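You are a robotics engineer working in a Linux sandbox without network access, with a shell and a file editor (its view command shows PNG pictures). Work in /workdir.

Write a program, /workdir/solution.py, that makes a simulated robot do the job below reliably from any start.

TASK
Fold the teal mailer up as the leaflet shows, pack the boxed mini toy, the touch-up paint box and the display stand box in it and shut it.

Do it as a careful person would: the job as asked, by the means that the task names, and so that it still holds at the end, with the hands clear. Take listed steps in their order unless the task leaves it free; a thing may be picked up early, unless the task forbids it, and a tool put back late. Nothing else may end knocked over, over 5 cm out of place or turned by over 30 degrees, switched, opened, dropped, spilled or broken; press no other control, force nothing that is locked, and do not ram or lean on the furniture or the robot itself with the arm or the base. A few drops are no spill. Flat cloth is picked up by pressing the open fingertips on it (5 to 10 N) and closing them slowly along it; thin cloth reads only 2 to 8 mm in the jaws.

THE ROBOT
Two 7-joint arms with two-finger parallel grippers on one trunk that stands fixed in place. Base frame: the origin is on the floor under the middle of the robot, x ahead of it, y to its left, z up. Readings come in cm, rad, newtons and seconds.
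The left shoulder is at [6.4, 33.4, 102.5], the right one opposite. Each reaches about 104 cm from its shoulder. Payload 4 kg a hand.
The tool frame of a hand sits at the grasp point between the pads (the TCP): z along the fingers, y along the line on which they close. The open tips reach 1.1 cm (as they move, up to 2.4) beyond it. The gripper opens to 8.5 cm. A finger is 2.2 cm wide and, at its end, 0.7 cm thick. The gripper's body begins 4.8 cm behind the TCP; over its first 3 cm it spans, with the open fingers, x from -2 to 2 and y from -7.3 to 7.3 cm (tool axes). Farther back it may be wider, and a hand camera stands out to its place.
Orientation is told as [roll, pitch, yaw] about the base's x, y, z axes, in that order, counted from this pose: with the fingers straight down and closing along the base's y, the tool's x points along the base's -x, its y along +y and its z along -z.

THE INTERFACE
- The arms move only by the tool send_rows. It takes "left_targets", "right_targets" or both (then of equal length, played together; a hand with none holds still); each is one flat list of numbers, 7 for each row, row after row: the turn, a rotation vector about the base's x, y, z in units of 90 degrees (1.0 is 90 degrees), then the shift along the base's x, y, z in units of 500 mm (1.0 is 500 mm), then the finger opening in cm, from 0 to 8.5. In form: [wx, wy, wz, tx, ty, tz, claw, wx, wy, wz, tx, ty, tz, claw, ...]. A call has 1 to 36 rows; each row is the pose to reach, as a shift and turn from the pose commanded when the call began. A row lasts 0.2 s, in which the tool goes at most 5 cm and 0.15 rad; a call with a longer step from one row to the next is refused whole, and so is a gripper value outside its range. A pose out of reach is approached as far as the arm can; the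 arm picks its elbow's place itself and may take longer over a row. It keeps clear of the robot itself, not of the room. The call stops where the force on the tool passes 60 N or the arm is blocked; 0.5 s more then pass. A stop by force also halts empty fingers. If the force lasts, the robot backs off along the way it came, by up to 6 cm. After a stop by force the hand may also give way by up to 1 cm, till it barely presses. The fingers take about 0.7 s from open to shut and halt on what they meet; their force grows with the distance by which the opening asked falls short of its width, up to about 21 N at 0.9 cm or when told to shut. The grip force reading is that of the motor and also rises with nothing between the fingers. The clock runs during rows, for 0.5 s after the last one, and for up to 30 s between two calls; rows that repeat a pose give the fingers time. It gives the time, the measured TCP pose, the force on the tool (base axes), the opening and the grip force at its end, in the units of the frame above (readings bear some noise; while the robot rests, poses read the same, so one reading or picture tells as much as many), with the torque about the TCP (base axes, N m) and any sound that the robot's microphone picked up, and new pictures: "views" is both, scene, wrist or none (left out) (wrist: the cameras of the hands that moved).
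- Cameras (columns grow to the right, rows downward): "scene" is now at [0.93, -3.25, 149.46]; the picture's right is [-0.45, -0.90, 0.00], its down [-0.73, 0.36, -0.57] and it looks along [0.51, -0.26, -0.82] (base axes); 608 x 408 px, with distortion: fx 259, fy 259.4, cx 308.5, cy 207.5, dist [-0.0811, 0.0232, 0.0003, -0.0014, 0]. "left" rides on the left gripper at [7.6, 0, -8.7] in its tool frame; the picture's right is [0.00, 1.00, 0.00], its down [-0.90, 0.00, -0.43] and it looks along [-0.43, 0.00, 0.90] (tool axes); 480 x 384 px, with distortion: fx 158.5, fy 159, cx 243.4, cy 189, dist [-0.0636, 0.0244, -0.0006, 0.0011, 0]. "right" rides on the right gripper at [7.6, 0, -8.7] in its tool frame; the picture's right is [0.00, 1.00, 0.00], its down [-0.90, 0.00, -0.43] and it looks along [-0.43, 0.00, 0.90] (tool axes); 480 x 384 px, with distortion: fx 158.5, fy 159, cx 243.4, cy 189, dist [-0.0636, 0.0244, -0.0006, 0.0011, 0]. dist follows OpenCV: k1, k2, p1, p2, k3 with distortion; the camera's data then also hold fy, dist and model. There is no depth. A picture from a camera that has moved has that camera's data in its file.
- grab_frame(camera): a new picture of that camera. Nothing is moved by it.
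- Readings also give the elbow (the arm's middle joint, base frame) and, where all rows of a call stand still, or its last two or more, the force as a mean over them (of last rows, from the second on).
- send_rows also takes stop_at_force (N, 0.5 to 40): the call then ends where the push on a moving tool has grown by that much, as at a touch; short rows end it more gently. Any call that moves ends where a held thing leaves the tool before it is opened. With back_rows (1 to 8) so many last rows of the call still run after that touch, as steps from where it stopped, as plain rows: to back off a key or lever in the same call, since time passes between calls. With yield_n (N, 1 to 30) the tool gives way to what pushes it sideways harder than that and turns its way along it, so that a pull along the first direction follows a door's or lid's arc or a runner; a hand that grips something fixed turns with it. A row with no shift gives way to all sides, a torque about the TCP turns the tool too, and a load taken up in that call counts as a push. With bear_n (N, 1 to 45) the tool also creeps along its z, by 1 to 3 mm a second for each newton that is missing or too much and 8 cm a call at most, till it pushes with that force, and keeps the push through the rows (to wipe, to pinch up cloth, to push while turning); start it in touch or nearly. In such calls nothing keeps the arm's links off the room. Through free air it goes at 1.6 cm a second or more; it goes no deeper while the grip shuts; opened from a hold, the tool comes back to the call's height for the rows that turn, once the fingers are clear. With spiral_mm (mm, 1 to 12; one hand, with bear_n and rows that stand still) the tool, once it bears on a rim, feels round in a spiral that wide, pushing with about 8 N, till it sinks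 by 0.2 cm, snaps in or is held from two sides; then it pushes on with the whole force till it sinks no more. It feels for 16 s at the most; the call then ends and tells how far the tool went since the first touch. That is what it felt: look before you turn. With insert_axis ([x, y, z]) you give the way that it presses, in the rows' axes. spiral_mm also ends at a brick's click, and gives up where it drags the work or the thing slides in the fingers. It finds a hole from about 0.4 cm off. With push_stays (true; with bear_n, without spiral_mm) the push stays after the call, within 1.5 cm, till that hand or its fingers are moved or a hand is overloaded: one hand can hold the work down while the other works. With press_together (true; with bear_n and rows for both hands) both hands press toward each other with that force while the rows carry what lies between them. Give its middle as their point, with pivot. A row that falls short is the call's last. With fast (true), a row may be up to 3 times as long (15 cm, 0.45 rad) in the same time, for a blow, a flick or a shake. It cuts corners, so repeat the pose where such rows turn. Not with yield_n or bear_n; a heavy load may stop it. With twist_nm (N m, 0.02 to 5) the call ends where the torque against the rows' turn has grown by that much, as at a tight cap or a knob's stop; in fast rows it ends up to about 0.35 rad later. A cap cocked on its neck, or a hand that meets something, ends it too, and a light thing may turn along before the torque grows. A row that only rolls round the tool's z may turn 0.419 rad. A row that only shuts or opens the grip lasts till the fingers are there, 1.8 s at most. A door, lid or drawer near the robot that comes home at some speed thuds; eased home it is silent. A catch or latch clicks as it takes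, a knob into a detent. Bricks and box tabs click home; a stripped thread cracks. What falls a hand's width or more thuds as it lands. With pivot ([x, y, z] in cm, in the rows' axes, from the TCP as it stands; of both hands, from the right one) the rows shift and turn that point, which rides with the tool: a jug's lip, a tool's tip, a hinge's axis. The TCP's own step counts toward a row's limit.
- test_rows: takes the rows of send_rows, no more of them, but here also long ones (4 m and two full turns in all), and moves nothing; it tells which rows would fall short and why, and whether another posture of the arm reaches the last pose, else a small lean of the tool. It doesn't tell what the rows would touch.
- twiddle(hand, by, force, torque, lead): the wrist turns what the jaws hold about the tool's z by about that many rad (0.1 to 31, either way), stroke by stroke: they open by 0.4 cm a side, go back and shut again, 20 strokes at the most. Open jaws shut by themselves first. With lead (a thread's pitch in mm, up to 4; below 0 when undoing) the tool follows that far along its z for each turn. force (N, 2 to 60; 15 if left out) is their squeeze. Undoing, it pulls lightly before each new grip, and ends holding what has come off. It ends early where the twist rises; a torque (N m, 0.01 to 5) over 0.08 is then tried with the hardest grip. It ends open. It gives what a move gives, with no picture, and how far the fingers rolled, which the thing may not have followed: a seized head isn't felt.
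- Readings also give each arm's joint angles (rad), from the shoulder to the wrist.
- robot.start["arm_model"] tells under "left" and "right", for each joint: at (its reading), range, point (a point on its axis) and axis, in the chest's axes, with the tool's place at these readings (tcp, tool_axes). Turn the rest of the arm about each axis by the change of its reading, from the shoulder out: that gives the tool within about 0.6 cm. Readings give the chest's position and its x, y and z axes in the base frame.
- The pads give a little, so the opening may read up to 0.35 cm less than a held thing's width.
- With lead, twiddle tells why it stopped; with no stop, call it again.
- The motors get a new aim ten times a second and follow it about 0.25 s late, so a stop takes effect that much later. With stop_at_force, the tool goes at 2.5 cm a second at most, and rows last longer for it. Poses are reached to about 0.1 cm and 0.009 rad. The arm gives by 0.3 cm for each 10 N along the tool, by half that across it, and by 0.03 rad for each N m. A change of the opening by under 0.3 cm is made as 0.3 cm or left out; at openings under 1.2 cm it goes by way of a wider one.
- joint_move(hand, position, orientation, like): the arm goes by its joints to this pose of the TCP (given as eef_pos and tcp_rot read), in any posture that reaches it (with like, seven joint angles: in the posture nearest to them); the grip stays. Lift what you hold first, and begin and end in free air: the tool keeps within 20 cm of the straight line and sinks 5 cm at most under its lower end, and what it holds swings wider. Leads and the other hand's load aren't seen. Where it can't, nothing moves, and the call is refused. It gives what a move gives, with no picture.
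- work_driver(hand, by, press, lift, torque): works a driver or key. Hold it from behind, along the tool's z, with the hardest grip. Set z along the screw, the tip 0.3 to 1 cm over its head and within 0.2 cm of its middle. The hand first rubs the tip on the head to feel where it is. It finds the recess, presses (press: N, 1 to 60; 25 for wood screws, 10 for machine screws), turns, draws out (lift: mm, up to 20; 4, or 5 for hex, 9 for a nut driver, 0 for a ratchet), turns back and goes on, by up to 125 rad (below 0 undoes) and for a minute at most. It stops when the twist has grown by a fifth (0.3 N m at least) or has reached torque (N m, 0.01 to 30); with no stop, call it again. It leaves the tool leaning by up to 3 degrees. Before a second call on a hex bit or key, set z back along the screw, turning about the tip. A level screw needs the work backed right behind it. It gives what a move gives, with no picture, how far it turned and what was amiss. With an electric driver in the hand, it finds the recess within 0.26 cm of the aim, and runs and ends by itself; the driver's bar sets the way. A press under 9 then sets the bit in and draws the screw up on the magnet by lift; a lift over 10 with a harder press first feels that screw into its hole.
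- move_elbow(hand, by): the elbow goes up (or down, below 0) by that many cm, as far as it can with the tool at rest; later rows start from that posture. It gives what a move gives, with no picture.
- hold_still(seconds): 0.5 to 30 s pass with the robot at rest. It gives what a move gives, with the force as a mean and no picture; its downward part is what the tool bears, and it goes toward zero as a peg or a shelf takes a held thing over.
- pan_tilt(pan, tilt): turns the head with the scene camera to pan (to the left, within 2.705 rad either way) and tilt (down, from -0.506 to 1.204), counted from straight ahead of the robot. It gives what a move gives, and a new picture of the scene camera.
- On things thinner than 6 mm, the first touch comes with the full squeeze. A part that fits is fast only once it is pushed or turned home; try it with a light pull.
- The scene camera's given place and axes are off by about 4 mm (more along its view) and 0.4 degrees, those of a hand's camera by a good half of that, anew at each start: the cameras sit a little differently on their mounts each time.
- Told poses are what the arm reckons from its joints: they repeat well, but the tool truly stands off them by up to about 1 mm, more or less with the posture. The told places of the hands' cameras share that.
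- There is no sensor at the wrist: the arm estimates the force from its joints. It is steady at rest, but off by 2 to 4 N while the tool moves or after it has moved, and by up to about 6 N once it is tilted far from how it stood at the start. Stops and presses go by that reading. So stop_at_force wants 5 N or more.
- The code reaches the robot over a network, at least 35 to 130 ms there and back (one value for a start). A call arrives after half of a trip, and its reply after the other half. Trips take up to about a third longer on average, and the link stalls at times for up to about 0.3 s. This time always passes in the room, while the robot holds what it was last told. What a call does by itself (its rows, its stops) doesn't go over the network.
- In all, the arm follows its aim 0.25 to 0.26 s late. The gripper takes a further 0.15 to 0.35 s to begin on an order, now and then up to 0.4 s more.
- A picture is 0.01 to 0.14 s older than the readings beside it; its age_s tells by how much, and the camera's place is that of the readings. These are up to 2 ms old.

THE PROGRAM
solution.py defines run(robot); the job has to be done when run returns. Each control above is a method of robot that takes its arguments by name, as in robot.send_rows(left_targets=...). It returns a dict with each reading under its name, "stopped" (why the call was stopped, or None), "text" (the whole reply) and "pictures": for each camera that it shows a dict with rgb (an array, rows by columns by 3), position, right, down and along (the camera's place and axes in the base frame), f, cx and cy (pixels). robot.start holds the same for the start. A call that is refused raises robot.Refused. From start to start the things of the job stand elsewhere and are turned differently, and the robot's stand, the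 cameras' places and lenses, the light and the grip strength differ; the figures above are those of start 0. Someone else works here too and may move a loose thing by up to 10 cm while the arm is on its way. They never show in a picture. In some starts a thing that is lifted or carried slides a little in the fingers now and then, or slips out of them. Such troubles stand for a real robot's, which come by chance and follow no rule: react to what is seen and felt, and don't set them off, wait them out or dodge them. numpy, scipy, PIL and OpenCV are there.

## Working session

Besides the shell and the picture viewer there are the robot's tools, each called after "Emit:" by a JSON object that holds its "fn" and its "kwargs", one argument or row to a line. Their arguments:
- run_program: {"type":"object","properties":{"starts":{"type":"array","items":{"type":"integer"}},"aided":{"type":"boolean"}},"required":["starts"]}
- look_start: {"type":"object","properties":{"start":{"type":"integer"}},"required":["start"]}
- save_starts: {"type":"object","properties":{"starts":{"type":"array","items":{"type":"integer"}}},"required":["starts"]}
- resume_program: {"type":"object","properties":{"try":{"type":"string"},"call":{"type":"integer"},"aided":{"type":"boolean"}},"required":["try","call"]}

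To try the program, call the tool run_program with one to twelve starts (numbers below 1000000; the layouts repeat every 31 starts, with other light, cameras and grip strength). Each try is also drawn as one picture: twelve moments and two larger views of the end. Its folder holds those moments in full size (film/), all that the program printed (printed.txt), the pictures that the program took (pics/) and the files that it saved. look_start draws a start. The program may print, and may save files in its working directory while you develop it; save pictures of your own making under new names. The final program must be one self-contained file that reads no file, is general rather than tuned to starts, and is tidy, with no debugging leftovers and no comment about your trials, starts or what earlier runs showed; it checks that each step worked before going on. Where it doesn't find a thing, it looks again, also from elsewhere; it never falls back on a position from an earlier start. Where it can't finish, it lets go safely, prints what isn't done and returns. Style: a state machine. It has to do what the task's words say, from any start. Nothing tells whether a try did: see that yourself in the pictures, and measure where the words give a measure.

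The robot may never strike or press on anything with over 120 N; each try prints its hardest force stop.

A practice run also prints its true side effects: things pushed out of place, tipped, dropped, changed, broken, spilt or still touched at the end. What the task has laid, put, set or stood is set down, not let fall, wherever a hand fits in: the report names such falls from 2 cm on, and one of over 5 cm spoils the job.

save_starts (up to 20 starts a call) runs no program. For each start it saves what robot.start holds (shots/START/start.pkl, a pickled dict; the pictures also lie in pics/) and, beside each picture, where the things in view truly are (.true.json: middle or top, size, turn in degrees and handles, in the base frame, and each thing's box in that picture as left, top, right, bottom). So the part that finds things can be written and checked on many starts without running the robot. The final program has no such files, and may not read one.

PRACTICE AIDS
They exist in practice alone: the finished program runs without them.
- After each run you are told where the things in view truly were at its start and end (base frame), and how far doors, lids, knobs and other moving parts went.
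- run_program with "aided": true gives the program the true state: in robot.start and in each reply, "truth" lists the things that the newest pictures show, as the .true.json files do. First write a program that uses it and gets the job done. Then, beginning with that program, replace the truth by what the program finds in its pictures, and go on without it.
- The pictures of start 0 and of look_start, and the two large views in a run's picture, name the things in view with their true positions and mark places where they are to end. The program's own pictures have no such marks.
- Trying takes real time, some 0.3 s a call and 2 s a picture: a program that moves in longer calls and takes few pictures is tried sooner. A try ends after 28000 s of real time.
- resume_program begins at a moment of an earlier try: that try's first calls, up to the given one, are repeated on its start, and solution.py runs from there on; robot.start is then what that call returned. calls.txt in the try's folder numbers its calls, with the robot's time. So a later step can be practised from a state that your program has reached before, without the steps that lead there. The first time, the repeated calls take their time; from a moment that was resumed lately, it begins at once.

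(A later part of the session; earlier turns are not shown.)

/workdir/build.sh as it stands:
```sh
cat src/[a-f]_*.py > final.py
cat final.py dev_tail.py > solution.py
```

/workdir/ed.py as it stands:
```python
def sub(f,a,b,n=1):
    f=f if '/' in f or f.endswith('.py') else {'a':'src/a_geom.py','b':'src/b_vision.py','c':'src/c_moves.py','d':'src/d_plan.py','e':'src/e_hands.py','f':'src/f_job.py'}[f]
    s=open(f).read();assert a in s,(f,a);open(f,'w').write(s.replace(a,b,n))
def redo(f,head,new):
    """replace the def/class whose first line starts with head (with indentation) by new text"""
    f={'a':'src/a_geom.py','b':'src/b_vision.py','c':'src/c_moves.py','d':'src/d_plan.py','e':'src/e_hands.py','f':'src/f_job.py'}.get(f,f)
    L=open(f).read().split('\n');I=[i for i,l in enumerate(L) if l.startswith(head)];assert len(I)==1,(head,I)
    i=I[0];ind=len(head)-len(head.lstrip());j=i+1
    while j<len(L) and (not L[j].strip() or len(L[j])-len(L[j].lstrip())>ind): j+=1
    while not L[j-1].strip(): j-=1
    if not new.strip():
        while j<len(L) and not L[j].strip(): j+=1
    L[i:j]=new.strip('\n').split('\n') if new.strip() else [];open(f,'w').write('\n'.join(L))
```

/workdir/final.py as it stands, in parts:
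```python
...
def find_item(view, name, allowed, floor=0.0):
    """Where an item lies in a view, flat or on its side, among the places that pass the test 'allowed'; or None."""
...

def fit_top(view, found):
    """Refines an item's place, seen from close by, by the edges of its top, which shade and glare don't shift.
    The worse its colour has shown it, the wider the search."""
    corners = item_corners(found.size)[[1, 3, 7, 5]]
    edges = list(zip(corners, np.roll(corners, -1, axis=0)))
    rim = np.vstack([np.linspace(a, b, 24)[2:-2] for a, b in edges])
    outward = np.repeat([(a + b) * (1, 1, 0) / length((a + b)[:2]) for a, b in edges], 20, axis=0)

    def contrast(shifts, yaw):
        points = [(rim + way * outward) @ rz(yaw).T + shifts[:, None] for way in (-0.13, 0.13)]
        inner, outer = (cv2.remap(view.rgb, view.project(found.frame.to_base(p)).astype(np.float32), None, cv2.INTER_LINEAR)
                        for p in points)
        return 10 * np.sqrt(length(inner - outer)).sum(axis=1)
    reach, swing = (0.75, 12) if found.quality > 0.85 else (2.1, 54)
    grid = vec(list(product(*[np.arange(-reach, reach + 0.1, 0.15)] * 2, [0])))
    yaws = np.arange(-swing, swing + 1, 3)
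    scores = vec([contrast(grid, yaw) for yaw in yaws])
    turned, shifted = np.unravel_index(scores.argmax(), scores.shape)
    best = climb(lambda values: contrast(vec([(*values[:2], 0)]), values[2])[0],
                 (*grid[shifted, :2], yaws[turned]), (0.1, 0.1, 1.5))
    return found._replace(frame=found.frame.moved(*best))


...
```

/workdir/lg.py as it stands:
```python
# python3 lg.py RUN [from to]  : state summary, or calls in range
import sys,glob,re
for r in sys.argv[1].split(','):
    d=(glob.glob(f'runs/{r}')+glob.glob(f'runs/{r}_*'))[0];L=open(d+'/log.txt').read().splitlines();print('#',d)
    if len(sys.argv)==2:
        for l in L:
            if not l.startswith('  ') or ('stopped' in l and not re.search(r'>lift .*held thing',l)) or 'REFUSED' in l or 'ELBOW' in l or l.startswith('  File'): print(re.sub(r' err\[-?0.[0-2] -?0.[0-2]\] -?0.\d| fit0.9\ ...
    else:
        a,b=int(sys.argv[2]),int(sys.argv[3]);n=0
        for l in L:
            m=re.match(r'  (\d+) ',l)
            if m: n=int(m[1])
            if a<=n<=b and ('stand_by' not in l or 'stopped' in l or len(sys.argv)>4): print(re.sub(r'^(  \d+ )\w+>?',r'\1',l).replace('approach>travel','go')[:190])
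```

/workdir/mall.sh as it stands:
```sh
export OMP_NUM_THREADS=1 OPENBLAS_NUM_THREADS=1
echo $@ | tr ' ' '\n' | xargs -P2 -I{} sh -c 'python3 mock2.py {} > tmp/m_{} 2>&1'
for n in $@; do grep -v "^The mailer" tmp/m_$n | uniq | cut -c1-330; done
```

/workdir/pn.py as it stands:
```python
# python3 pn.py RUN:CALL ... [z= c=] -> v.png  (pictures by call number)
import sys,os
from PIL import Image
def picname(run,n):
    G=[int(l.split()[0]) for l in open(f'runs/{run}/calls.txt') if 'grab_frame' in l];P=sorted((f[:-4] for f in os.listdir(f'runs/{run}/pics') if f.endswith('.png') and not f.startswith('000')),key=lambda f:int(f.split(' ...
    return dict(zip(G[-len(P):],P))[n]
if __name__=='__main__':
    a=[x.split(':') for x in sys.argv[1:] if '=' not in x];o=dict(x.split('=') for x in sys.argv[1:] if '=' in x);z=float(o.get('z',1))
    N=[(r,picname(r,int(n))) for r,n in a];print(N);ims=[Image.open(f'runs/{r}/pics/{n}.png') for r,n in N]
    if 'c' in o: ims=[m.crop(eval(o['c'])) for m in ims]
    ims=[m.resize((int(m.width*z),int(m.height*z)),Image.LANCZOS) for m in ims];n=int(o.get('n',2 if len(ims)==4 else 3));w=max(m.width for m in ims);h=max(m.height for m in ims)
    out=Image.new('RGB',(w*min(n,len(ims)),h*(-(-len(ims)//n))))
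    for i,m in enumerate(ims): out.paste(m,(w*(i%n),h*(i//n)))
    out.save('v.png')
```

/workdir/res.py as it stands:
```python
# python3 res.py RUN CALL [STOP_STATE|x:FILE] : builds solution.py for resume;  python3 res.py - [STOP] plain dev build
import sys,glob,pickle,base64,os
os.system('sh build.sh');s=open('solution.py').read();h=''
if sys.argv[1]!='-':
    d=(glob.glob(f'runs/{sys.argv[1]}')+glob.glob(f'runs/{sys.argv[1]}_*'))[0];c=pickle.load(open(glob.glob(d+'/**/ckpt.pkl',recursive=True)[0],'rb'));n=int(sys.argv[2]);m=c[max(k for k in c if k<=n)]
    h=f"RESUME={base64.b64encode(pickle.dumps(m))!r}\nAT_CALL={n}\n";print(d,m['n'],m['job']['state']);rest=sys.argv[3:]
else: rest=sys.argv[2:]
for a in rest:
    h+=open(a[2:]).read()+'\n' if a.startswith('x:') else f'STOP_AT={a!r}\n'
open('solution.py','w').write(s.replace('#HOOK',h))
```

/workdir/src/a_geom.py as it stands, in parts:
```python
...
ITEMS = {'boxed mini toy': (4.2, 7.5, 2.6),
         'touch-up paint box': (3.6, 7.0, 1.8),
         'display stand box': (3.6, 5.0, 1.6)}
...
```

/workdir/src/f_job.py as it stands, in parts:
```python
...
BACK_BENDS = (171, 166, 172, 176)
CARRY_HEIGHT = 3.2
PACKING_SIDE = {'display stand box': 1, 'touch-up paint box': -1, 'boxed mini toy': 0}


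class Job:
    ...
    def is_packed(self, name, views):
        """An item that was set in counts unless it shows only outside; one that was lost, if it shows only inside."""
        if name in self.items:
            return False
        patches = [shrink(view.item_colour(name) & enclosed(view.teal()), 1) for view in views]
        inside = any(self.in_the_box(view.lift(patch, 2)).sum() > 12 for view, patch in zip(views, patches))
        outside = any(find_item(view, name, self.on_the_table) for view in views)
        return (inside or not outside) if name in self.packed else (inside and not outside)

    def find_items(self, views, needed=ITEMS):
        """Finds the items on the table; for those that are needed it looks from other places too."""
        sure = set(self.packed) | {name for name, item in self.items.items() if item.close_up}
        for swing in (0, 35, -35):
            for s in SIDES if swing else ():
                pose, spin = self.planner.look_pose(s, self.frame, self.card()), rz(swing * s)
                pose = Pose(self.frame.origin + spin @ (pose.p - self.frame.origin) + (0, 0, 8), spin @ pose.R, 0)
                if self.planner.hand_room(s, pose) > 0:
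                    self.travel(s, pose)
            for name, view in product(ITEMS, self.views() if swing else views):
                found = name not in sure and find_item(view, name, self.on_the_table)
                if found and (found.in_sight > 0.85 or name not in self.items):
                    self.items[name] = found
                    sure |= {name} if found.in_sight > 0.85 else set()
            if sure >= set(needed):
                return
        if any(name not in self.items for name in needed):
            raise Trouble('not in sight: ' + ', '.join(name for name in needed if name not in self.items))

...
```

```bash
cd /workdir && grep -n grab_frame runs/061_start73/calls.txt | awk '{print $1,$0}' | cut -c1-90 | awk -F: '{print $NF}' | head -0; awk '/grab_frame/ && (($1>50&&$1<60)||($1>305&&$1<362)) {print}' runs/061_start73/calls.txt | cut -c1-80; python3 lg.py 061_start73 337 374 | cut -c1-150
```

```text
54 127.5 s grab_frame
55 127.5 s grab_frame
56 127.6 s grab_frame
58 139.9 s grab_frame
59 140.0 s grab_frame
311 700.7 s grab_frame
312 700.8 s grab_frame
313 700.9 s grab_frame
315 708.5 s grab_frame
328 732.3 s grab_frame
339 752.1 s grab_frame
340 752.2 s grab_frame
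341 752.2 s grab_frame
343 761.7 s grab_frame
344 761.7 s grab_frame
349 770.4 s grab_frame
350 770.5 s grab_frame
351 770.5 s grab_frame
352 772.1 s grab_frame
353 772.2 s grab_frame
354 772.3 s grab_frame
356 783.9 s grab_frame
# runs/061_start73
  337 set_in>lift r3 p[-1.1 0.6 10.0] F[1 1 -2] w0.00
== pack 309-337 t749 M(47.6 -29.6 -82) err[0.0 0.2] -0.2 wR=4/0 wL=9/9 mini[-0.4 0.9]-11 stand@[4.9 0.5 1.1]6 paint@[-4.9 0.4 1.2]-2
  342 set_in>pick>travel>follow r20 p[-14.3 -11.5 6.6] F[-1 0 -0] w6.48
!! pack 344 Trouble('the boxed mini toy is gone')
== pack 337-344 t762 M(47.6 -29.5 -82) err[-0.0 0.3] 0.0 wR=4/0 wL=8/9 paint@[-4.9 0.4 1.2]-2 stand@[4.9 0.5 1.1]6
  345 let_go>grip r6 p[-14.3 -11.5 6.5] F[0 0 0] w8.52
  346 let_go r5 p[-12.2 -12.3 12.1] F[0 0 -0] w8.52
  347 let_go>lift r1 p[-12.3 -12.5 13.0] F[1 0 -1] w8.52
  355 set_in>pick>travel>follow r33 p[0.2 18.1 6.5] F[0 -1 -0] w6.48
  357 set_in>pick r8 p[-0.5 18.2 1.3] F[1 0 -0] w6.48
  358 set_in>pick>clasp>grip r5 p[-0.5 18.2 1.4] F[-1 -0 -0] w6.07
  359 set_in>pick>clasp>grip r5 p[-0.5 18.2 1.3] F[-1 -0 -0] w5.76
  360 set_in>pick>clasp>grip r5 p[-0.6 18.2 1.3] F[1 -0 -1] w5.47
  361 set_in>pick>clasp>grip r5 p[-0.6 18.2 1.3] F[1 1 -1] w5.09
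  362 set_in>pick>clasp>grip r5 p[-0.6 18.2 1.3] F[1 0 -0] w4.75
  363 set_in>pick>clasp>grip r5 p[-0.6 18.2 1.3] F[1 0 -0] w4.49
  364 set_in>pick>clasp>grip r5 p[-0.5 18.2 1.3] F[-0 0 -2] w4.08
  365 set_in>pick>clasp>grip r5 p[-0.5 18.3 1.4] F[-0 0 -2] w4.49
  366 set_in>pick>clasp>grip r5 p[-0.5 18.2 1.3] F[1 1 -1] w4.08
  367 set_in>pick>clasp>grip r5 p[-0.5 18.3 1.3] F[0 1 -1] w4.37
  368 set_in>pick>clasp>grip r5 p[-0.6 18.2 1.3] F[1 1 -2] w3.96
  369 set_in>pick>clasp>grip r5 p[-0.5 18.3 1.3] F[1 1 -1] w4.37
  370 set_in>pick>clasp>grip r5 p[-0.6 18.2 1.3] F[1 1 -1] w3.89
  371 set_in>pick>clasp>grip r5 p[-0.5 18.3 1.3] F[1 1 -1] w4.27
  372 set_in>pick>clasp>grip r5 p[-0.6 18.2 1.3] F[1 1 -1] w3.89
  373 set_in>pick>clasp>grip r5 p[-0.5 18.2 1.3] F[1 1 -1] w4.15
  374 set_in>pick>clasp>grip r5 p[-0.6 18.2 1.3] F[1 1 -1] w3.77
!! pack 374 Trouble('the boxed mini toy is not in the fingers')
== pack 351-374 t816 M(47.6 -29.6 -82) err[-0.0 0.2] -0.0 wR=4/0 wL=9/9 mini[5.4 -3.9]-0 paint@[-4.9 0.4 1.2]-2 stand@[4.9 0.5 1.1]6
```

```bash
cd /workdir && python3 pn.py 061_start73:54 061_start73:55 061_start73:339 061_start73:349 061_start73:350 061_start73:356 z=0.9
```

```text
[('061_start73', '070_scene'), ('061_start73', '071_right'), ('061_start73', '373_scene'), ('061_start73', '383_scene'), ('061_start73', '384_right'), ('061_start73', '390_right')]
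```

View /workdir/v.png

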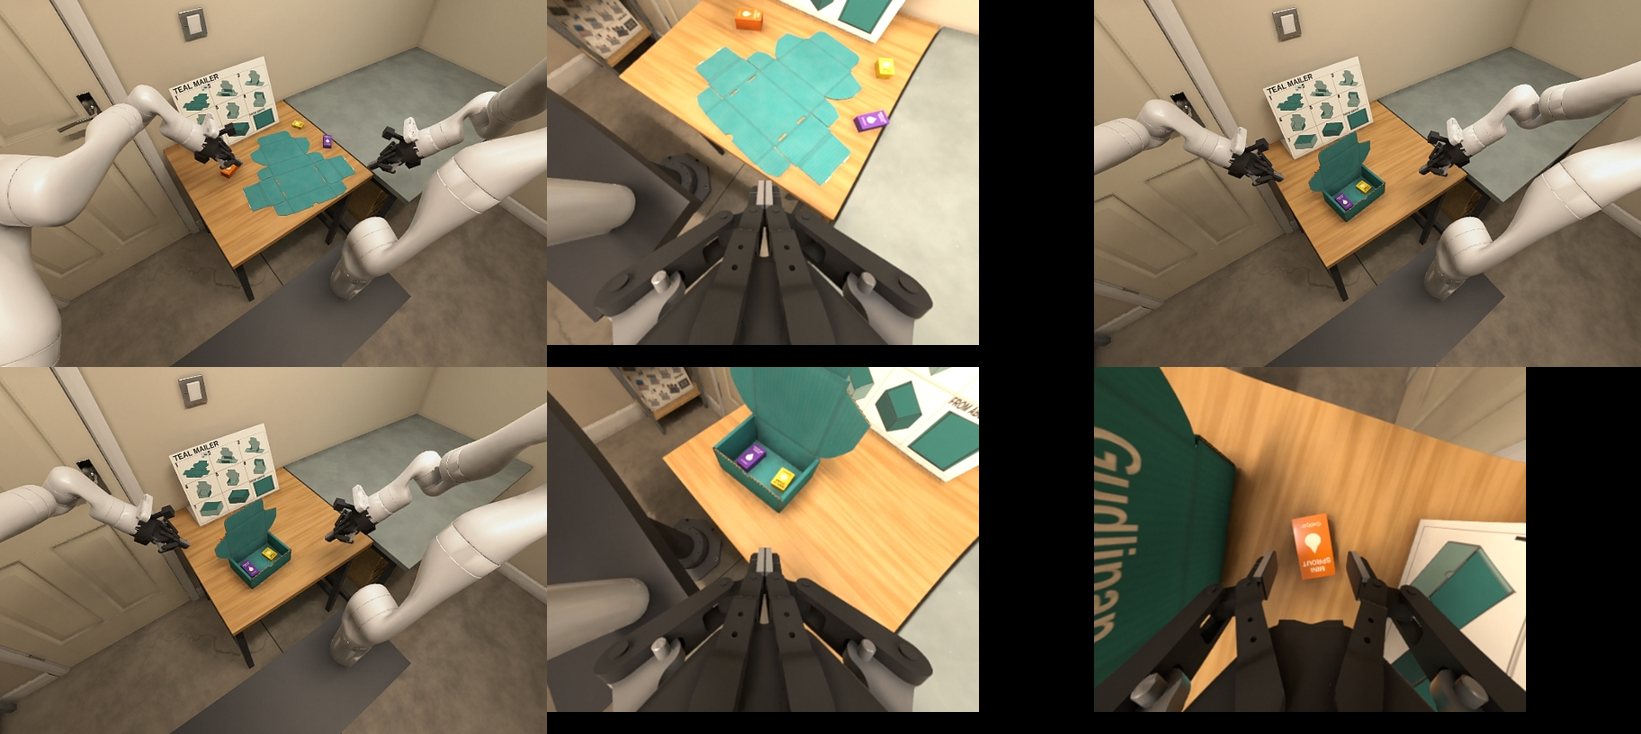

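```bash
cd /workdir && grep -n "Found\b" src/*.py && grep -n "in_sight\|\.quality" src/*.py && cat > tmp/e3.py <<'E'
from ed import *
sub('f', '''        sure = set(self.packed) | {name for name, item in self.items.items() if item.close_up}
''', '''        sure = set(self.packed) | {name for name, item in self.items.items() if item.close_up}
        least = {name: DOUBTFUL * (name in self.items) for name in ITEMS}
''')
sub('f', '''                if found and (found.in_sight > 0.85 or name not in self.items):
                    self.items[name] = found
                    sure |= {name} if found.in_sight > 0.85 else set()
''', '''                if found and trust(found) > least[name]:
                    self.items[name], least[name] = found, trust(found)
                    sure |= {name} if trust(found) > CERTAIN else set()
''')
sub('f', '''        outside = any(find_item(view, name, self.on_the_table) for view in views)
''', '''        outside = any(trust(find_item(view, name, self.on_the_table)) > DOUBTFUL for view in views)
''')
sub('f', "CARRY_HEIGHT = 3.2\n", "CARRY_HEIGHT = 3.2\nDOUBTFUL, CERTAIN = 0.79, 0.84\n")
sub('b', "def fit_top(view, found):", '''def trust(found):
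    return found.quality * min(1, found.in_sight / 0.88) if found else 0


def fit_top(view, found):''')
E
PYTHONPATH=. python3 tmp/e3.py; sh build.sh; time sh mall.sh 19 11 12 21
```

```text
src/b_vision.py:321:Found = namedtuple('Found', 'frame size quality in_sight close_up', defaults=[False])
src/b_vision.py:365:            results.append(Found(Frame(*best[:3]), size, fit * doubt, in_sight))
src/b_vision.py:204:    fit, in_sight = match.agreement(mailer_outlines(frame, {}))
src/b_vision.py:205:    return frame if fit > 0.8 and in_sight > 0.4 else None
src/b_vision.py:321:Found = namedtuple('Found', 'frame size quality in_sight close_up', defaults=[False])
src/b_vision.py:364:            fit, in_sight = match.agreement(outline(best))
src/b_vision.py:365:            results.append(Found(Frame(*best[:3]), size, fit * doubt, in_sight))
src/b_vision.py:366:    best = max(results, key=lambda found: found.quality * found.in_sight, default=None)
src/b_vision.py:367:    return best if best and best.quality > 0.55 else None
src/b_vision.py:383:    reach, swing = (0.75, 12) if found.quality > 0.85 else (2.1, 54)
src/f_job.py:160:                if found and (found.in_sight > 0.85 or name not in self.items):
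src/f_job.py:162:                    sure |= {name} if found.in_sight > 0.85 else set()
src/f_job.py:298:            if found and found.in_sight > 0.6:
19 calls 379 rows 3127 cpu 59s park mini park paint NOPARK stand fetch stand [-2. -4.] Ul park stand edge(58 25 -16)r3.4 back(43 28 -91)r-11.7/-4.1 ears(37 30 -136)r-9.9/-6.9 side(45 32 -76)r-11.6/-5.1 Ul Ul lid (43 28 -116)r-8.1/0.4 Ul
      l arm-leaflet clear_the_way>shift_item>park>pick>travel>make_way>follow 0.4; clear_the_way>stand_by>travel>follow 0.4 
      l j5 pack>set_in>pick>travel>make_way>follow -0.1; pack>stand_by>travel>follow -0.1 
      l j7 clear_the_way>stand_by>travel>follow -0.7; clear_the_way>shift_item>park>pick>travel>make_way>follow -0.7 +2
      l scenery flap>hold_front_wall>approach>get_ready>travel>follow -0.0; flap>stand_by>travel>follow -0.0 +1
      r scenery wings>hold_front_wall>approach>get_ready>travel>follow -0.0; wings>stand_by>travel>follow -0.0 +1
11 calls 250 rows 2609 cpu 39s park mini park stand edge(37 -51 -72)r4.7 work(46 -32 -82)r3.2/3.8 Rl:ears Ul[ 0.9  0.6 -0.4  0.9  0.2  1.6  0.2] Ul
      l scenery side_walls>stand_by>travel>follow 0.1 
      r scenery flap>stand_by>travel>follow -0.0; flap>hold_front_wall>approach>get_ready>travel>follow -0.0 +3
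12 calls 238 rows 2462 cpu 32s park stand Ur edge(33 -52 -80)r1.9 work(46 -33 -80)r2.8/2.2 Ul
      l j7 ears>stroke -0.0 
      l scenery side_walls>stand_by>travel>follow 0.1 
      r j5 overhang>pin>approach>travel>make_way>follow -0.0 
      r leaflet clear_the_way>shift_item>park>pick 0.4 
      r scenery flap>hold_front_wall>approach>get_ready>travel>follow -0.0; wings>hold_front_wall>approach>get_ready>travel>follow -0.0 +3
21 calls 212 rows 2051 cpu 22s edge(50 2 -72)r5.6 work(55 -1 -77)r4.6/2.1
      l scenery flap>stand_by>travel>follow -0.0; flap>hold_front_wall>approach>get_ready>travel>follow -0.0 +1
      r scenery wings>hold_front_wall>approach>get_ready>travel>follow -0.0; wings>stand_by>travel>follow -0.0 +1
real	1m22.111s
user	2m32.628s
sys	0m0.363s
```

```bash
cd /workdir && (OMP_NUM_THREADS=1 python3 smoke.py 19 2>&1 | tail -8 | cut -c1-400 &  OMP_NUM_THREADS=1 python3 smoke.py 7 2>&1 | tail -8 | cut -c1-400; wait) ; python3 res.py - ; (nohup sh mall.sh $(seq 0 30) > tmp/mall.txt 2>&1 &)
```

```text
The mailer is folded, packed and shut.
7 calls 256 cpu 54s {'survey': 1, 'clear the way': 3, 'overhang': 2, 'back crease': 2, 'front wall': 2, 'work place': 2, 'back wall': 2, 'ears': 3, 'side walls': 3, 'pack': 4, 'lid place': 1, 'wings': 3, 'flap': 2, 'shut': 2, 'press home': 1}
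The mailer is folded, packed and shut.
19 calls 382 cpu 88s {'survey': 1, 'clear the way': 5, 'overhang': 2, 'back crease': 2, 'front wall': 2, 'work place': 1, 'back wall': 2, 'ears': 3, 'side walls': 3, 'pack': 4, 'lid place': 2, 'wings': 3, 'flap': 2, 'shut': 2, 'press home': 1}
```

Emit:
{"fn": "run_program", "kwargs": {
  "starts": [81,83,43,67,75,37,38,40,41,49],
  "aided": true
}}

```text
start 81: the program ran to its end; ended at 1229 s after 551 calls; force stops 0; side effects: none; picture: runs/062_start81/film.png
truly, at the start (base frame, cm): teal mailer middle [51.7, 31.3, 74.1], turned -16.0 degrees; boxed mini toy middle [38.9, 53.4, 75.3], turned -16.0 degrees; teal mailer inside top [51.8, 31.7, 74.3], turned -16.0 degrees; touch-up paint box middle [79.0, 39.9, 74.9], turned 104.0 degrees; display stand box middle [82.3, 63.3, 74.8], turned -123.0 degrees; mailer leaflet middle [55.6, 71.6, 88.2], turned 1.0 degrees; teal mailer left lid wing middle [46.6, 52.0, 74.1], turned to 0.0 degrees (shut 90.0, open 0.0); teal mailer left back ear middle [42.9, 43.4, 74.1], turned to 0.0 degrees (shut 90.0, open 0.0); teal mailer lid middle [56.7, 49.1, 74.1], turned to -0.0 degrees (shut 90.0, open 0.0); teal mailer left front ear middle [37.9, 25.7, 74.1], turned to -0.0 degrees (shut 90.0, open 0.0); teal mailer back wall middle [54.2, 40.3, 74.1], turned to -0.0 degrees (shut 90.0, open 0.0); teal mailer front wall middle [49.1, 22.4, 74.1], turned to 0.0 degrees (shut 90.0, open 0.0); teal mailer tuck flap middle [59.1, 57.5, 74.1], turned to -0.0 degrees (shut 90.0, open 0.0); teal mailer left outer wall middle [39.7, 34.7, 74.1], turned to 0.0 degrees (shut 90.0, open 0.0); teal mailer left wall top middle [36.3, 35.7, 74.1], turned to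 0.0 degrees (shut 90.0, open 0.0); teal mailer left inner wall middle [33.0, 36.6, 74.1], turned to 0.0 degrees (shut 90.0, open 0.0)
truly, at the end (base frame, cm): teal mailer middle [36.0, 29.9, 74.1], turned -136.0 degrees; boxed mini toy middle [30.1, 58.3, 75.3], turned -114.0 degrees; teal mailer inside top [36.3, 29.6, 74.3], turned -136.0 degrees; touch-up paint box middle [82.2, 40.3, 74.9], turned 130.0 degrees; display stand box middle [76.1, 56.2, 74.8], turned -127.0 degrees; teal mailer tuck flap middle [40.0, 25.7, 95.2], turned to -0.0 degrees (shut 90.0, open 0.0); teal mailer lid middle [40.1, 25.6, 86.4], turned to 1.4 degrees (shut 90.0, open 0.0); teal mailer right lid wing middle [32.5, 18.3, 86.5], turned to 1.5 degrees (shut 90.0, open 0.0); teal mailer front wall middle [31.5, 34.5, 77.3], turned to 84.2 degrees (shut 90.0, open 0.0); teal mailer back wall middle [40.2, 25.4, 77.3], turned to 90.1 degrees (shut 90.0, open 0.0); teal mailer left lid wing middle [47.7, 32.9, 86.5], turned to 0.2 degrees (shut 90.0, open 0.0); teal mailer right back ear middle [31.6, 20.9, 77.2], turned to 81.0 degrees (shut 90.0, open 0.0); teal mailer left front ear middle [40.1, 39.1, 77.4], turned to 82.2 degrees (shut 90.0, open 0.0); teal mailer right front ear middle [26.7, 26.1, 77.4], turned to 83.9 degrees (shut 90.0, open 0.0); teal mailer left back ear middle [45.1, 33.9, 77.2], turned to 82.0 degrees (shut 90.0, open 0.0); teal mailer left inner wall middle [46.0, 39.5, 79.2], turned to 64.3 degrees (shut 90.0, open 0.0)
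truly, parts that move: teal mailer left lid wing turns from 90 (shut) to 0 (open) degrees: 0 at the start, 0 to 0.3 on the way, 0.2 at the end; teal mailer left back ear turns from 90 (shut) to 0 (open) degrees: 0 at the start, -43 to 141.6 on the way, 82 at the end; teal mailer lid turns from 90 (shut) to 0 (open) degrees: -0 at the start, -0 to 3.9 on the way, 1.4 at the end; teal mailer left front ear turns from 90 (shut) to 0 (open) degrees: -0 at the start, -17.9 to 142.6 on the way, 82.2 at the end; teal mailer back wall turns from 90 (shut) to 0 (open) degrees: -0 at the start, -0 to 152.1 on the way, 90.1 at the end; teal mailer front wall turns from 90 (shut) to 0 (open) degrees: 0 at the start, 0 to 142.8 on the way, 84.2 at the end; teal mailer tuck flap turns from 90 (shut) to 0 (open) degrees: -0 at the start, -0 to -0 on the way, -0 at the end; teal mailer left outer wall turns from 90 (shut) to 0 (open) degrees: 0 at the start, -0.1 to 90 on the way, 17.5 at the end
side walls: the front wall is not in the fingers
side walls: the side wall is not in the fingers
side walls: the side wall is not in the fingers
side walls: the mailer has moved
side walls: the side wall is not in the fingers
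side walls: the mailer has moved
Not done: side walls, pack, lid place, wings, flap, shut, press home

start 83: the program ran to its end; ended at 872 s after 389 calls; force stops 0; side effects: order toy broken; picture: runs/062_start83/film.png
truly, at the start (base frame, cm): teal mailer middle [55.5, 1.6, 74.1], turned -72.0 degrees; boxed mini toy middle [82.6, 28.8, 75.3], turned -33.0 degrees; teal mailer inside top [55.9, 1.7, 74.3], turned -72.0 degrees; touch-up paint box middle [80.9, -13.9, 74.9], turned -131.0 degrees; display stand box middle [72.6, -19.1, 74.8], turned 2.0 degrees; teal mailer right front ear middle [50.4, -12.4, 74.1], turned to -0.0 degrees (shut 90.0, open 0.0); teal mailer right inner wall middle [61.4, -16.9, 74.1], turned to 0.0 degrees (shut 90.0, open 0.0); teal mailer right wall top middle [60.4, -13.6, 74.1], turned to 0.0 degrees (shut 90.0, open 0.0); teal mailer right outer wall middle [59.3, -10.3, 74.1], turned to 0.0 degrees (shut 90.0, open 0.0); teal mailer left front ear middle [43.2, 10.0, 74.1], turned to -0.0 degrees (shut 90.0, open 0.0); teal mailer left inner wall middle [49.6, 20.1, 74.1], turned to 0.0 degrees (shut 90.0, open 0.0); teal mailer left wall top middle [50.6, 16.8, 74.1], turned to 0.0 degrees (shut 90.0, open 0.0); teal mailer left outer wall middle [51.7, 13.5, 74.1], turned to 0.0 degrees (shut 90.0, open 0.0); teal mailer front wall middle [46.7, -1.2, 74.1], turned to 0.0 degrees (shut 90.0, open 0.0); teal mailer left back ear middle [60.7, 15.6, 74.1], turned to 0.0 degrees (shut 90.0, open 0.0); teal mailer right back ear middle [67.8, -6.8, 74.1], turned to 0.0 degrees (shut 90.0, open 0.0)
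truly, at the end (base frame, cm): teal mailer left wall top middle [50.6, 6.0, 80.4], turned to 92.8 degrees (shut 90.0, open 0.0); teal mailer right wall top middle [56.1, -11.2, 80.4], turned to 93.9 degrees (shut 90.0, open 0.0); teal mailer left outer wall middle [50.5, 6.3, 77.3], turned to 89.6 degrees (shut 90.0, open 0.0); teal mailer left lid wing middle [50.9, 5.2, 77.9], turned to 89.0 degrees (shut 90.0, open 0.0); teal mailer left inner wall middle [50.7, 5.6, 77.3], turned to 86.5 degrees (shut 90.0, open 0.0); teal mailer right outer wall middle [56.2, -11.5, 77.3], turned to 89.6 degrees (shut 90.0, open 0.0); teal mailer right lid wing middle [55.9, -10.4, 77.9], turned to 88.8 degrees (shut 90.0, open 0.0); teal mailer right inner wall middle [56.0, -10.8, 77.3], turned to 85.7 degrees (shut 90.0, open 0.0); teal mailer front wall middle [47.5, -4.5, 77.3], turned to 89.2 degrees (shut 90.0, open 0.0); teal mailer tuck flap middle [47.8, -4.4, 77.2], turned to 88.6 degrees (shut 90.0, open 0.0); teal mailer lid middle [53.4, -2.6, 80.2], turned to 91.0 degrees (shut 90.0, open 0.0); teal mailer back wall middle [59.2, -0.7, 77.3], turned to 91.2 degrees (shut 90.0, open 0.0)
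truly, parts that move: teal mailer right front ear turns from 90 (shut) to 0 (open) degrees: -0 at the start, -21 to 147 on the way, 89.5 at the end; teal mailer right inner wall turns from 90 (shut) to 0 (open) degrees: 0 at the start, 0 to 106.7 on the way, 85.7 at the end; teal mailer right wall top turns from 90 (shut) to 0 (open) degrees: 0 at the start, -0.6 to 94.9 on the way, 93.9 at the end; teal mailer right outer wall turns from 90 (shut) to 0 (open) degrees: 0 at the start, -0.5 to 90.4 on the way, 89.6 at the end; teal mailer left front ear turns from 90 (shut) to 0 (open) degrees: -0 at the start, -21 to 148.1 on the way, 89.5 at the end; teal mailer left inner wall turns from 90 (shut) to 0 (open) degrees: 0 at the start, 0 to 110 on the way, 86.5 at the end; teal mailer left wall top turns from 90 (shut) to 0 (open) degrees: 0 at the start, -0.6 to 94.1 on the way, 92.8 at the end; teal mailer left outer wall turns from 90 (shut) to 0 (open) degrees: 0 at the start, 0 to 90.4 on the way, 89.6 at the end
The mailer is folded, packed and shut.

start 43: the program ran to its end; ended at 1110 s after 468 calls; force stops 0; side effects: none; picture: runs/062_start43/film.png
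truly, at the start (base frame, cm): teal mailer middle [36.9, -50.2, 74.1], turned -80.0 degrees; boxed mini toy middle [63.0, -27.8, 75.3], turned 145.0 degrees; teal mailer inside top [37.3, -50.1, 74.3], turned -80.0 degrees; touch-up paint box middle [57.2, -70.9, 74.9], turned 117.0 degrees; display stand box middle [72.3, -71.9, 74.8], turned 162.0 degrees; teal mailer right wall top middle [39.8, -65.9, 74.1], turned to 0.0 degrees (shut 90.0, open 0.0); teal mailer right outer wall middle [39.2, -62.5, 74.1], turned to 0.0 degrees (shut 90.0, open 0.0); teal mailer right inner wall middle [40.4, -69.3, 74.1], turned to 0.0 degrees (shut 90.0, open 0.0); teal mailer right back ear middle [48.1, -60.1, 74.1], turned to 0.0 degrees (shut 90.0, open 0.0); teal mailer right front ear middle [30.0, -63.4, 74.1], turned to -0.0 degrees (shut 90.0, open 0.0); teal mailer back wall middle [46.1, -48.5, 74.1], turned to -0.0 degrees (shut 90.0, open 0.0); teal mailer right lid wing middle [57.1, -57.2, 74.1], turned to 0.0 degrees (shut 90.0, open 0.0); teal mailer front wall middle [27.8, -51.9, 74.1], turned to 0.0 degrees (shut 90.0, open 0.0); teal mailer lid middle [55.1, -46.9, 74.1], turned to -0.0 degrees (shut 90.0, open 0.0); teal mailer left outer wall middle [34.7, -37.9, 74.1], turned to 0.0 degrees (shut 90.0, open 0.0); teal mailer left back ear middle [43.8, -37.0, 74.1], turned to 0.0 degrees (shut 90.0, open 0.0)
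truly, at the end (base frame, cm): teal mailer middle [42.2, -34.8, 74.1], turned -76.0 degrees; boxed mini toy middle [63.0, -27.8, 75.3], turned 145.0 degrees; teal mailer inside top [42.6, -34.7, 74.3], turned -76.0 degrees; touch-up paint box middle [57.2, -70.9, 74.9], turned 117.0 degrees; display stand box middle [68.3, -71.6, 74.8], turned -142.0 degrees; teal mailer left lid wing middle [46.2, -23.0, 86.5], turned to 10.0 degrees (shut 90.0, open 0.0); teal mailer tuck flap middle [49.7, -32.9, 95.2], turned to -0.0 degrees (shut 90.0, open 0.0); teal mailer lid middle [49.1, -33.1, 86.4], turned to 0.9 degrees (shut 90.0, open 0.0); teal mailer left back ear middle [43.5, -24.7, 77.4], turned to 80.3 degrees (shut 90.0, open 0.0); teal mailer left inner wall middle [38.7, -20.6, 78.7], turned to 66.0 degrees (shut 90.0, open 0.0); teal mailer right front ear middle [40.5, -44.7, 77.6], turned to 84.4 degrees (shut 90.0, open 0.0); teal mailer front wall middle [35.6, -36.4, 77.2], turned to 79.6 degrees (shut 90.0, open 0.0); teal mailer left wall top middle [38.4, -19.5, 75.7], turned to 38.6 degrees (shut 90.0, open 0.0); teal mailer left outer wall middle [39.2, -22.7, 74.8], turned to 11.8 degrees (shut 90.0, open 0.0); teal mailer back wall middle [48.4, -33.2, 77.3], turned to 85.1 degrees (shut 90.0, open 0.0); teal mailer left front ear middle [36.1, -26.7, 77.6], turned to 84.4 degrees (shut 90.0, open 0.0)
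truly, parts that move: teal mailer right wall top turns from 90 (shut) to 0 (open) degrees: 0 at the start, -0.6 to 1.1 on the way, 1.1 at the end; teal mailer right outer wall turns from 90 (shut) to 0 (open) degrees: 0 at the start, -0.1 to 4.9 on the way, 0.7 at the end; teal mailer right inner wall turns from 90 (shut) to 0 (open) degrees: 0 at the start, 0 to 0.9 on the way, 0.2 at the end; teal mailer right back ear turns from 90 (shut) to 0 (open) degrees: 0 at the start, -43.3 to 140.6 on the way, 80.8 at the end; teal mailer right front ear turns from 90 (shut) to 0 (open) degrees: -0 at the start, -1.6 to 146 on the way, 84.4 at the end; teal mailer back wall turns from 90 (shut) to 0 (open) degrees: -0 at the start, -0 to 152.5 on the way, 85.1 at the end; teal mailer right lid wing turns from 90 (shut) to 0 (open) degrees: 0 at the start, 0 to 0 on the way, 0 at the end; teal mailer front wall turns from 90 (shut) to 0 (open) degrees: 0 at the start, 0 to 135.1 on the way, 79.6 at the end
clear the way: the boxed mini toy is not where it seemed to be
side walls: the side wall is not in the fingers
side walls: the side wall is not in the fingers
side walls: the side wall is not in the fingers
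side walls: the side wall is not in the fingers
side walls: the side wall is not in the fingers
side walls: the side wall is not in the fingers
Not done: side walls, pack, lid place, wings, flap, shut, press home

start 67: the program ran to its end; ended at 1124 s after 534 calls; force stops 0; side effects: none; picture: runs/062_start67/film.png
truly, at the start (base frame, cm): teal mailer middle [57.5, -13.7, 74.1], turned -84.0 degrees; boxed mini toy middle [67.0, 12.6, 75.3], turned -14.0 degrees; teal mailer inside top [57.9, -13.7, 74.3], turned -84.0 degrees; touch-up paint box middle [86.7, -25.9, 74.9], turned -122.0 degrees; display stand box middle [96.4, -22.0, 74.8], turned 49.0 degrees; teal mailer left inner wall middle [55.4, 5.6, 74.1], turned to 0.0 degrees (shut 90.0, open 0.0); teal mailer left wall top middle [55.8, 2.2, 74.1], turned to 0.0 degrees (shut 90.0, open 0.0); teal mailer left outer wall middle [56.2, -1.3, 74.1], turned to 0.0 degrees (shut 90.0, open 0.0); teal mailer left front ear middle [47.2, -3.0, 74.1], turned to -0.0 degrees (shut 90.0, open 0.0); teal mailer right front ear middle [49.7, -26.4, 74.1], turned to -0.0 degrees (shut 90.0, open 0.0); teal mailer left back ear middle [65.4, -1.1, 74.1], turned to 0.0 degrees (shut 90.0, open 0.0); teal mailer right inner wall middle [59.6, -33.0, 74.1], turned to 0.0 degrees (shut 90.0, open 0.0); teal mailer right wall top middle [59.3, -29.6, 74.1], turned to 0.0 degrees (shut 90.0, open 0.0); teal mailer right outer wall middle [58.9, -26.2, 74.1], turned to 0.0 degrees (shut 90.0, open 0.0); teal mailer front wall middle [48.3, -14.7, 74.1], turned to 0.0 degrees (shut 90.0, open 0.0); mailer leaflet middle [87.2, 14.4, 88.2], turned -45.0 degrees
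truly, at the end (base frame, cm): teal mailer left wall top middle [51.4, -2.3, 80.4], turned to 93.6 degrees (shut 90.0, open 0.0); teal mailer right wall top middle [56.4, -19.6, 80.4], turned to 93.6 degrees (shut 90.0, open 0.0); teal mailer left outer wall middle [51.3, -2.0, 77.3], turned to 89.6 degrees (shut 90.0, open 0.0); teal mailer left lid wing middle [51.6, -3.0, 77.9], turned to 88.7 degrees (shut 90.0, open 0.0); teal mailer left inner wall middle [51.5, -2.7, 77.3], turned to 86.1 degrees (shut 90.0, open 0.0); teal mailer right outer wall middle [56.5, -20.0, 77.3], turned to 89.6 degrees (shut 90.0, open 0.0); teal mailer right lid wing middle [56.2, -18.9, 77.9], turned to 89.0 degrees (shut 90.0, open 0.0); teal mailer right inner wall middle [56.3, -19.3, 77.3], turned to 85.7 degrees (shut 90.0, open 0.0); teal mailer front wall middle [47.9, -12.7, 77.3], turned to 89.2 degrees (shut 90.0, open 0.0); teal mailer lid middle [53.9, -11.0, 80.2], turned to 91.0 degrees (shut 90.0, open 0.0); teal mailer back wall middle [59.7, -9.3, 77.3], turned to 91.2 degrees (shut 90.0, open 0.0); mailer leaflet middle [87.2, 14.4, 88.2], turned -45.0 degrees; light switch rocker middle [87.2, 23.6, 119.3], turned to 7.0 degrees (shut -7.0, open 7.0)
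truly, parts that move: teal mailer left inner wall turns from 90 (shut) to 0 (open) degrees: 0 at the start, 0 to 103.8 on the way, 86.1 at the end; teal mailer left wall top turns from 90 (shut) to 0 (open) degrees: 0 at the start, -0.5 to 94.1 on the way, 93.6 at the end; teal mailer left outer wall turns from 90 (shut) to 0 (open) degrees: 0 at the start, 0 to 90.4 on the way, 89.6 at the end; teal mailer left front ear turns from 90 (shut) to 0 (open) degrees: -0 at the start, -19.1 to 148.4 on the way, 89.5 at the end; teal mailer right front ear turns from 90 (shut) to 0 (open) degrees: -0 at the start, -19.1 to 148.9 on the way, 89.5 at the end; teal mailer left back ear turns from 90 (shut) to 0 (open) degrees: 0 at the start, -46.6 to 142.8 on the way, 89.5 at the end; teal mailer right inner wall turns from 90 (shut) to 0 (open) degrees: 0 at the start, 0 to 109.2 on the way, 85.7 at the end; teal mailer right wall top turns from 90 (shut) to 0 (open) degrees: 0 at the start, -0.5 to 94.9 on the way, 93.6 at the end
clear the way: the display stand box is not where it seemed to be
The mailer is folded, packed and shut.

start 75: the program ran to its end; ended at 915 s after 450 calls; force stops 0; side effects: none; picture: runs/062_start75/film.png
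truly, at the start (base frame, cm): teal mailer middle [56.8, -7.8, 74.1], turned -44.0 degrees; boxed mini toy middle [53.8, 30.2, 75.3], turned -170.0 degrees; teal mailer inside top [57.0, -7.5, 74.3], turned -44.0 degrees; touch-up paint box middle [80.0, -8.4, 74.9], turned -113.0 degrees; display stand box middle [91.9, -12.6, 74.8], turned 61.0 degrees; teal mailer right front ear middle [58.9, -22.6, 74.1], turned to -0.0 degrees (shut 90.0, open 0.0); teal mailer front wall middle [50.3, -14.5, 74.1], turned to 0.0 degrees (shut 90.0, open 0.0); teal mailer right outer wall middle [65.8, -16.5, 74.1], turned to 0.0 degrees (shut 90.0, open 0.0); teal mailer right wall top middle [68.3, -18.9, 74.1], turned to 0.0 degrees (shut 90.0, open 0.0); teal mailer right inner wall middle [70.8, -21.2, 74.1], turned to 0.0 degrees (shut 90.0, open 0.0); teal mailer left lid wing middle [62.0, 12.9, 74.1], turned to 0.0 degrees (shut 90.0, open 0.0); teal mailer left back ear middle [54.6, 6.9, 74.1], turned to 0.0 degrees (shut 90.0, open 0.0); teal mailer left inner wall middle [42.8, 5.6, 74.1], turned to 0.0 degrees (shut 90.0, open 0.0); teal mailer right back ear middle [71.6, -9.3, 74.1], turned to 0.0 degrees (shut 90.0, open 0.0); teal mailer left wall top middle [45.2, 3.3, 74.1], turned to 0.0 degrees (shut 90.0, open 0.0); teal mailer left front ear middle [41.9, -6.3, 74.1], turned to -0.0 degrees (shut 90.0, open 0.0)
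truly, at the end (base frame, cm): teal mailer left wall top middle [51.2, 3.3, 80.4], turned to 94.0 degrees (shut 90.0, open 0.0); teal mailer right wall top middle [56.5, -14.0, 80.4], turned to 93.6 degrees (shut 90.0, open 0.0); teal mailer left outer wall middle [51.1, 3.6, 77.3], turned to 89.6 degrees (shut 90.0, open 0.0); teal mailer left lid wing middle [51.5, 2.6, 77.9], turned to 88.2 degrees (shut 90.0, open 0.0); teal mailer left inner wall middle [51.3, 3.0, 77.3], turned to 86.1 degrees (shut 90.0, open 0.0); teal mailer right outer wall middle [56.6, -14.3, 77.3], turned to 89.6 degrees (shut 90.0, open 0.0); teal mailer right lid wing middle [56.3, -13.2, 77.9], turned to 89.0 degrees (shut 90.0, open 0.0); teal mailer right inner wall middle [56.4, -13.6, 77.3], turned to 85.8 degrees (shut 90.0, open 0.0); teal mailer front wall middle [47.9, -7.1, 77.3], turned to 89.2 degrees (shut 90.0, open 0.0); teal mailer lid middle [53.9, -5.3, 80.2], turned to 90.9 degrees (shut 90.0, open 0.0); teal mailer back wall middle [59.7, -3.6, 77.3], turned to 91.2 degrees (shut 90.0, open 0.0); mailer leaflet middle [80.9, 27.5, 88.2], turned -46.0 degrees; light switch rocker middle [83.7, 34.2, 119.3], turned to 7.0 degrees (shut -7.0, open 7.0)
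truly, parts that move: teal mailer right front ear turns from 90 (shut) to 0 (open) degrees: -0 at the start, -25.6 to 150.7 on the way, 89.5 at the end; teal mailer front wall turns from 90 (shut) to 0 (open) degrees: 0 at the start, 0 to 145.6 on the way, 89.2 at the end; teal mailer right outer wall turns from 90 (shut) to 0 (open) degrees: 0 at the start, 0 to 90 on the way, 89.6 at the end; teal mailer right wall top turns from 90 (shut) to 0 (open) degrees: 0 at the start, -0.4 to 96.5 on the way, 93.6 at the end; teal mailer right inner wall turns from 90 (shut) to 0 (open) degrees: 0 at the start, 0 to 101.2 on the way, 85.8 at the end; teal mailer left lid wing turns from 90 (shut) to 0 (open) degrees: 0 at the start, 0 to 141.2 on the way, 88.2 at the end; teal mailer left back ear turns from 90 (shut) to 0 (open) degrees: 0 at the start, -53 to 141.7 on the way, 89.5 at the end; teal mailer left inner wall turns from 90 (shut) to 0 (open) degrees: 0 at the start, 0 to 109.2 on the way, 86.1 at the end
pack: the display stand box is not where it seemed to be
The mailer is folded, packed and shut.

start 37: the program ran to its end; ended at 1131 s after 530 calls; force stops 0; side effects: none; picture: runs/062_start37/film.png
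truly, at the start (base frame, cm): teal mailer middle [60.9, -17.1, 74.1], turned -38.0 degrees; boxed mini toy middle [54.0, 12.5, 75.3], turned -81.0 degrees; teal mailer inside top [61.2, -16.7, 74.3], turned -38.0 degrees; touch-up paint box middle [96.1, -20.8, 74.9], turned -56.0 degrees; display stand box middle [92.9, -13.5, 74.8], turned 95.0 degrees; teal mailer left lid wing middle [64.1, 4.0, 74.1], turned to 0.0 degrees (shut 90.0, open 0.0); teal mailer left back ear middle [57.3, -2.6, 74.1], turned to 0.0 degrees (shut 90.0, open 0.0); teal mailer left inner wall middle [45.6, -5.1, 74.1], turned to 0.0 degrees (shut 90.0, open 0.0); teal mailer left wall top middle [48.3, -7.2, 74.1], turned to 0.0 degrees (shut 90.0, open 0.0); teal mailer left outer wall middle [51.1, -9.4, 74.1], turned to 0.0 degrees (shut 90.0, open 0.0); teal mailer front wall middle [55.2, -24.4, 74.1], turned to 0.0 degrees (shut 90.0, open 0.0); teal mailer left front ear middle [46.0, -17.1, 74.1], turned to -0.0 degrees (shut 90.0, open 0.0); teal mailer lid middle [72.3, -2.5, 74.1], turned to -0.0 degrees (shut 90.0, open 0.0); teal mailer back wall middle [66.7, -9.7, 74.1], turned to -0.0 degrees (shut 90.0, open 0.0); teal mailer tuck flap middle [77.7, 4.4, 74.1], turned to -0.0 degrees (shut 90.0, open 0.0); teal mailer right front ear middle [64.5, -31.5, 74.1], turned to -0.0 degrees (shut 90.0, open 0.0)
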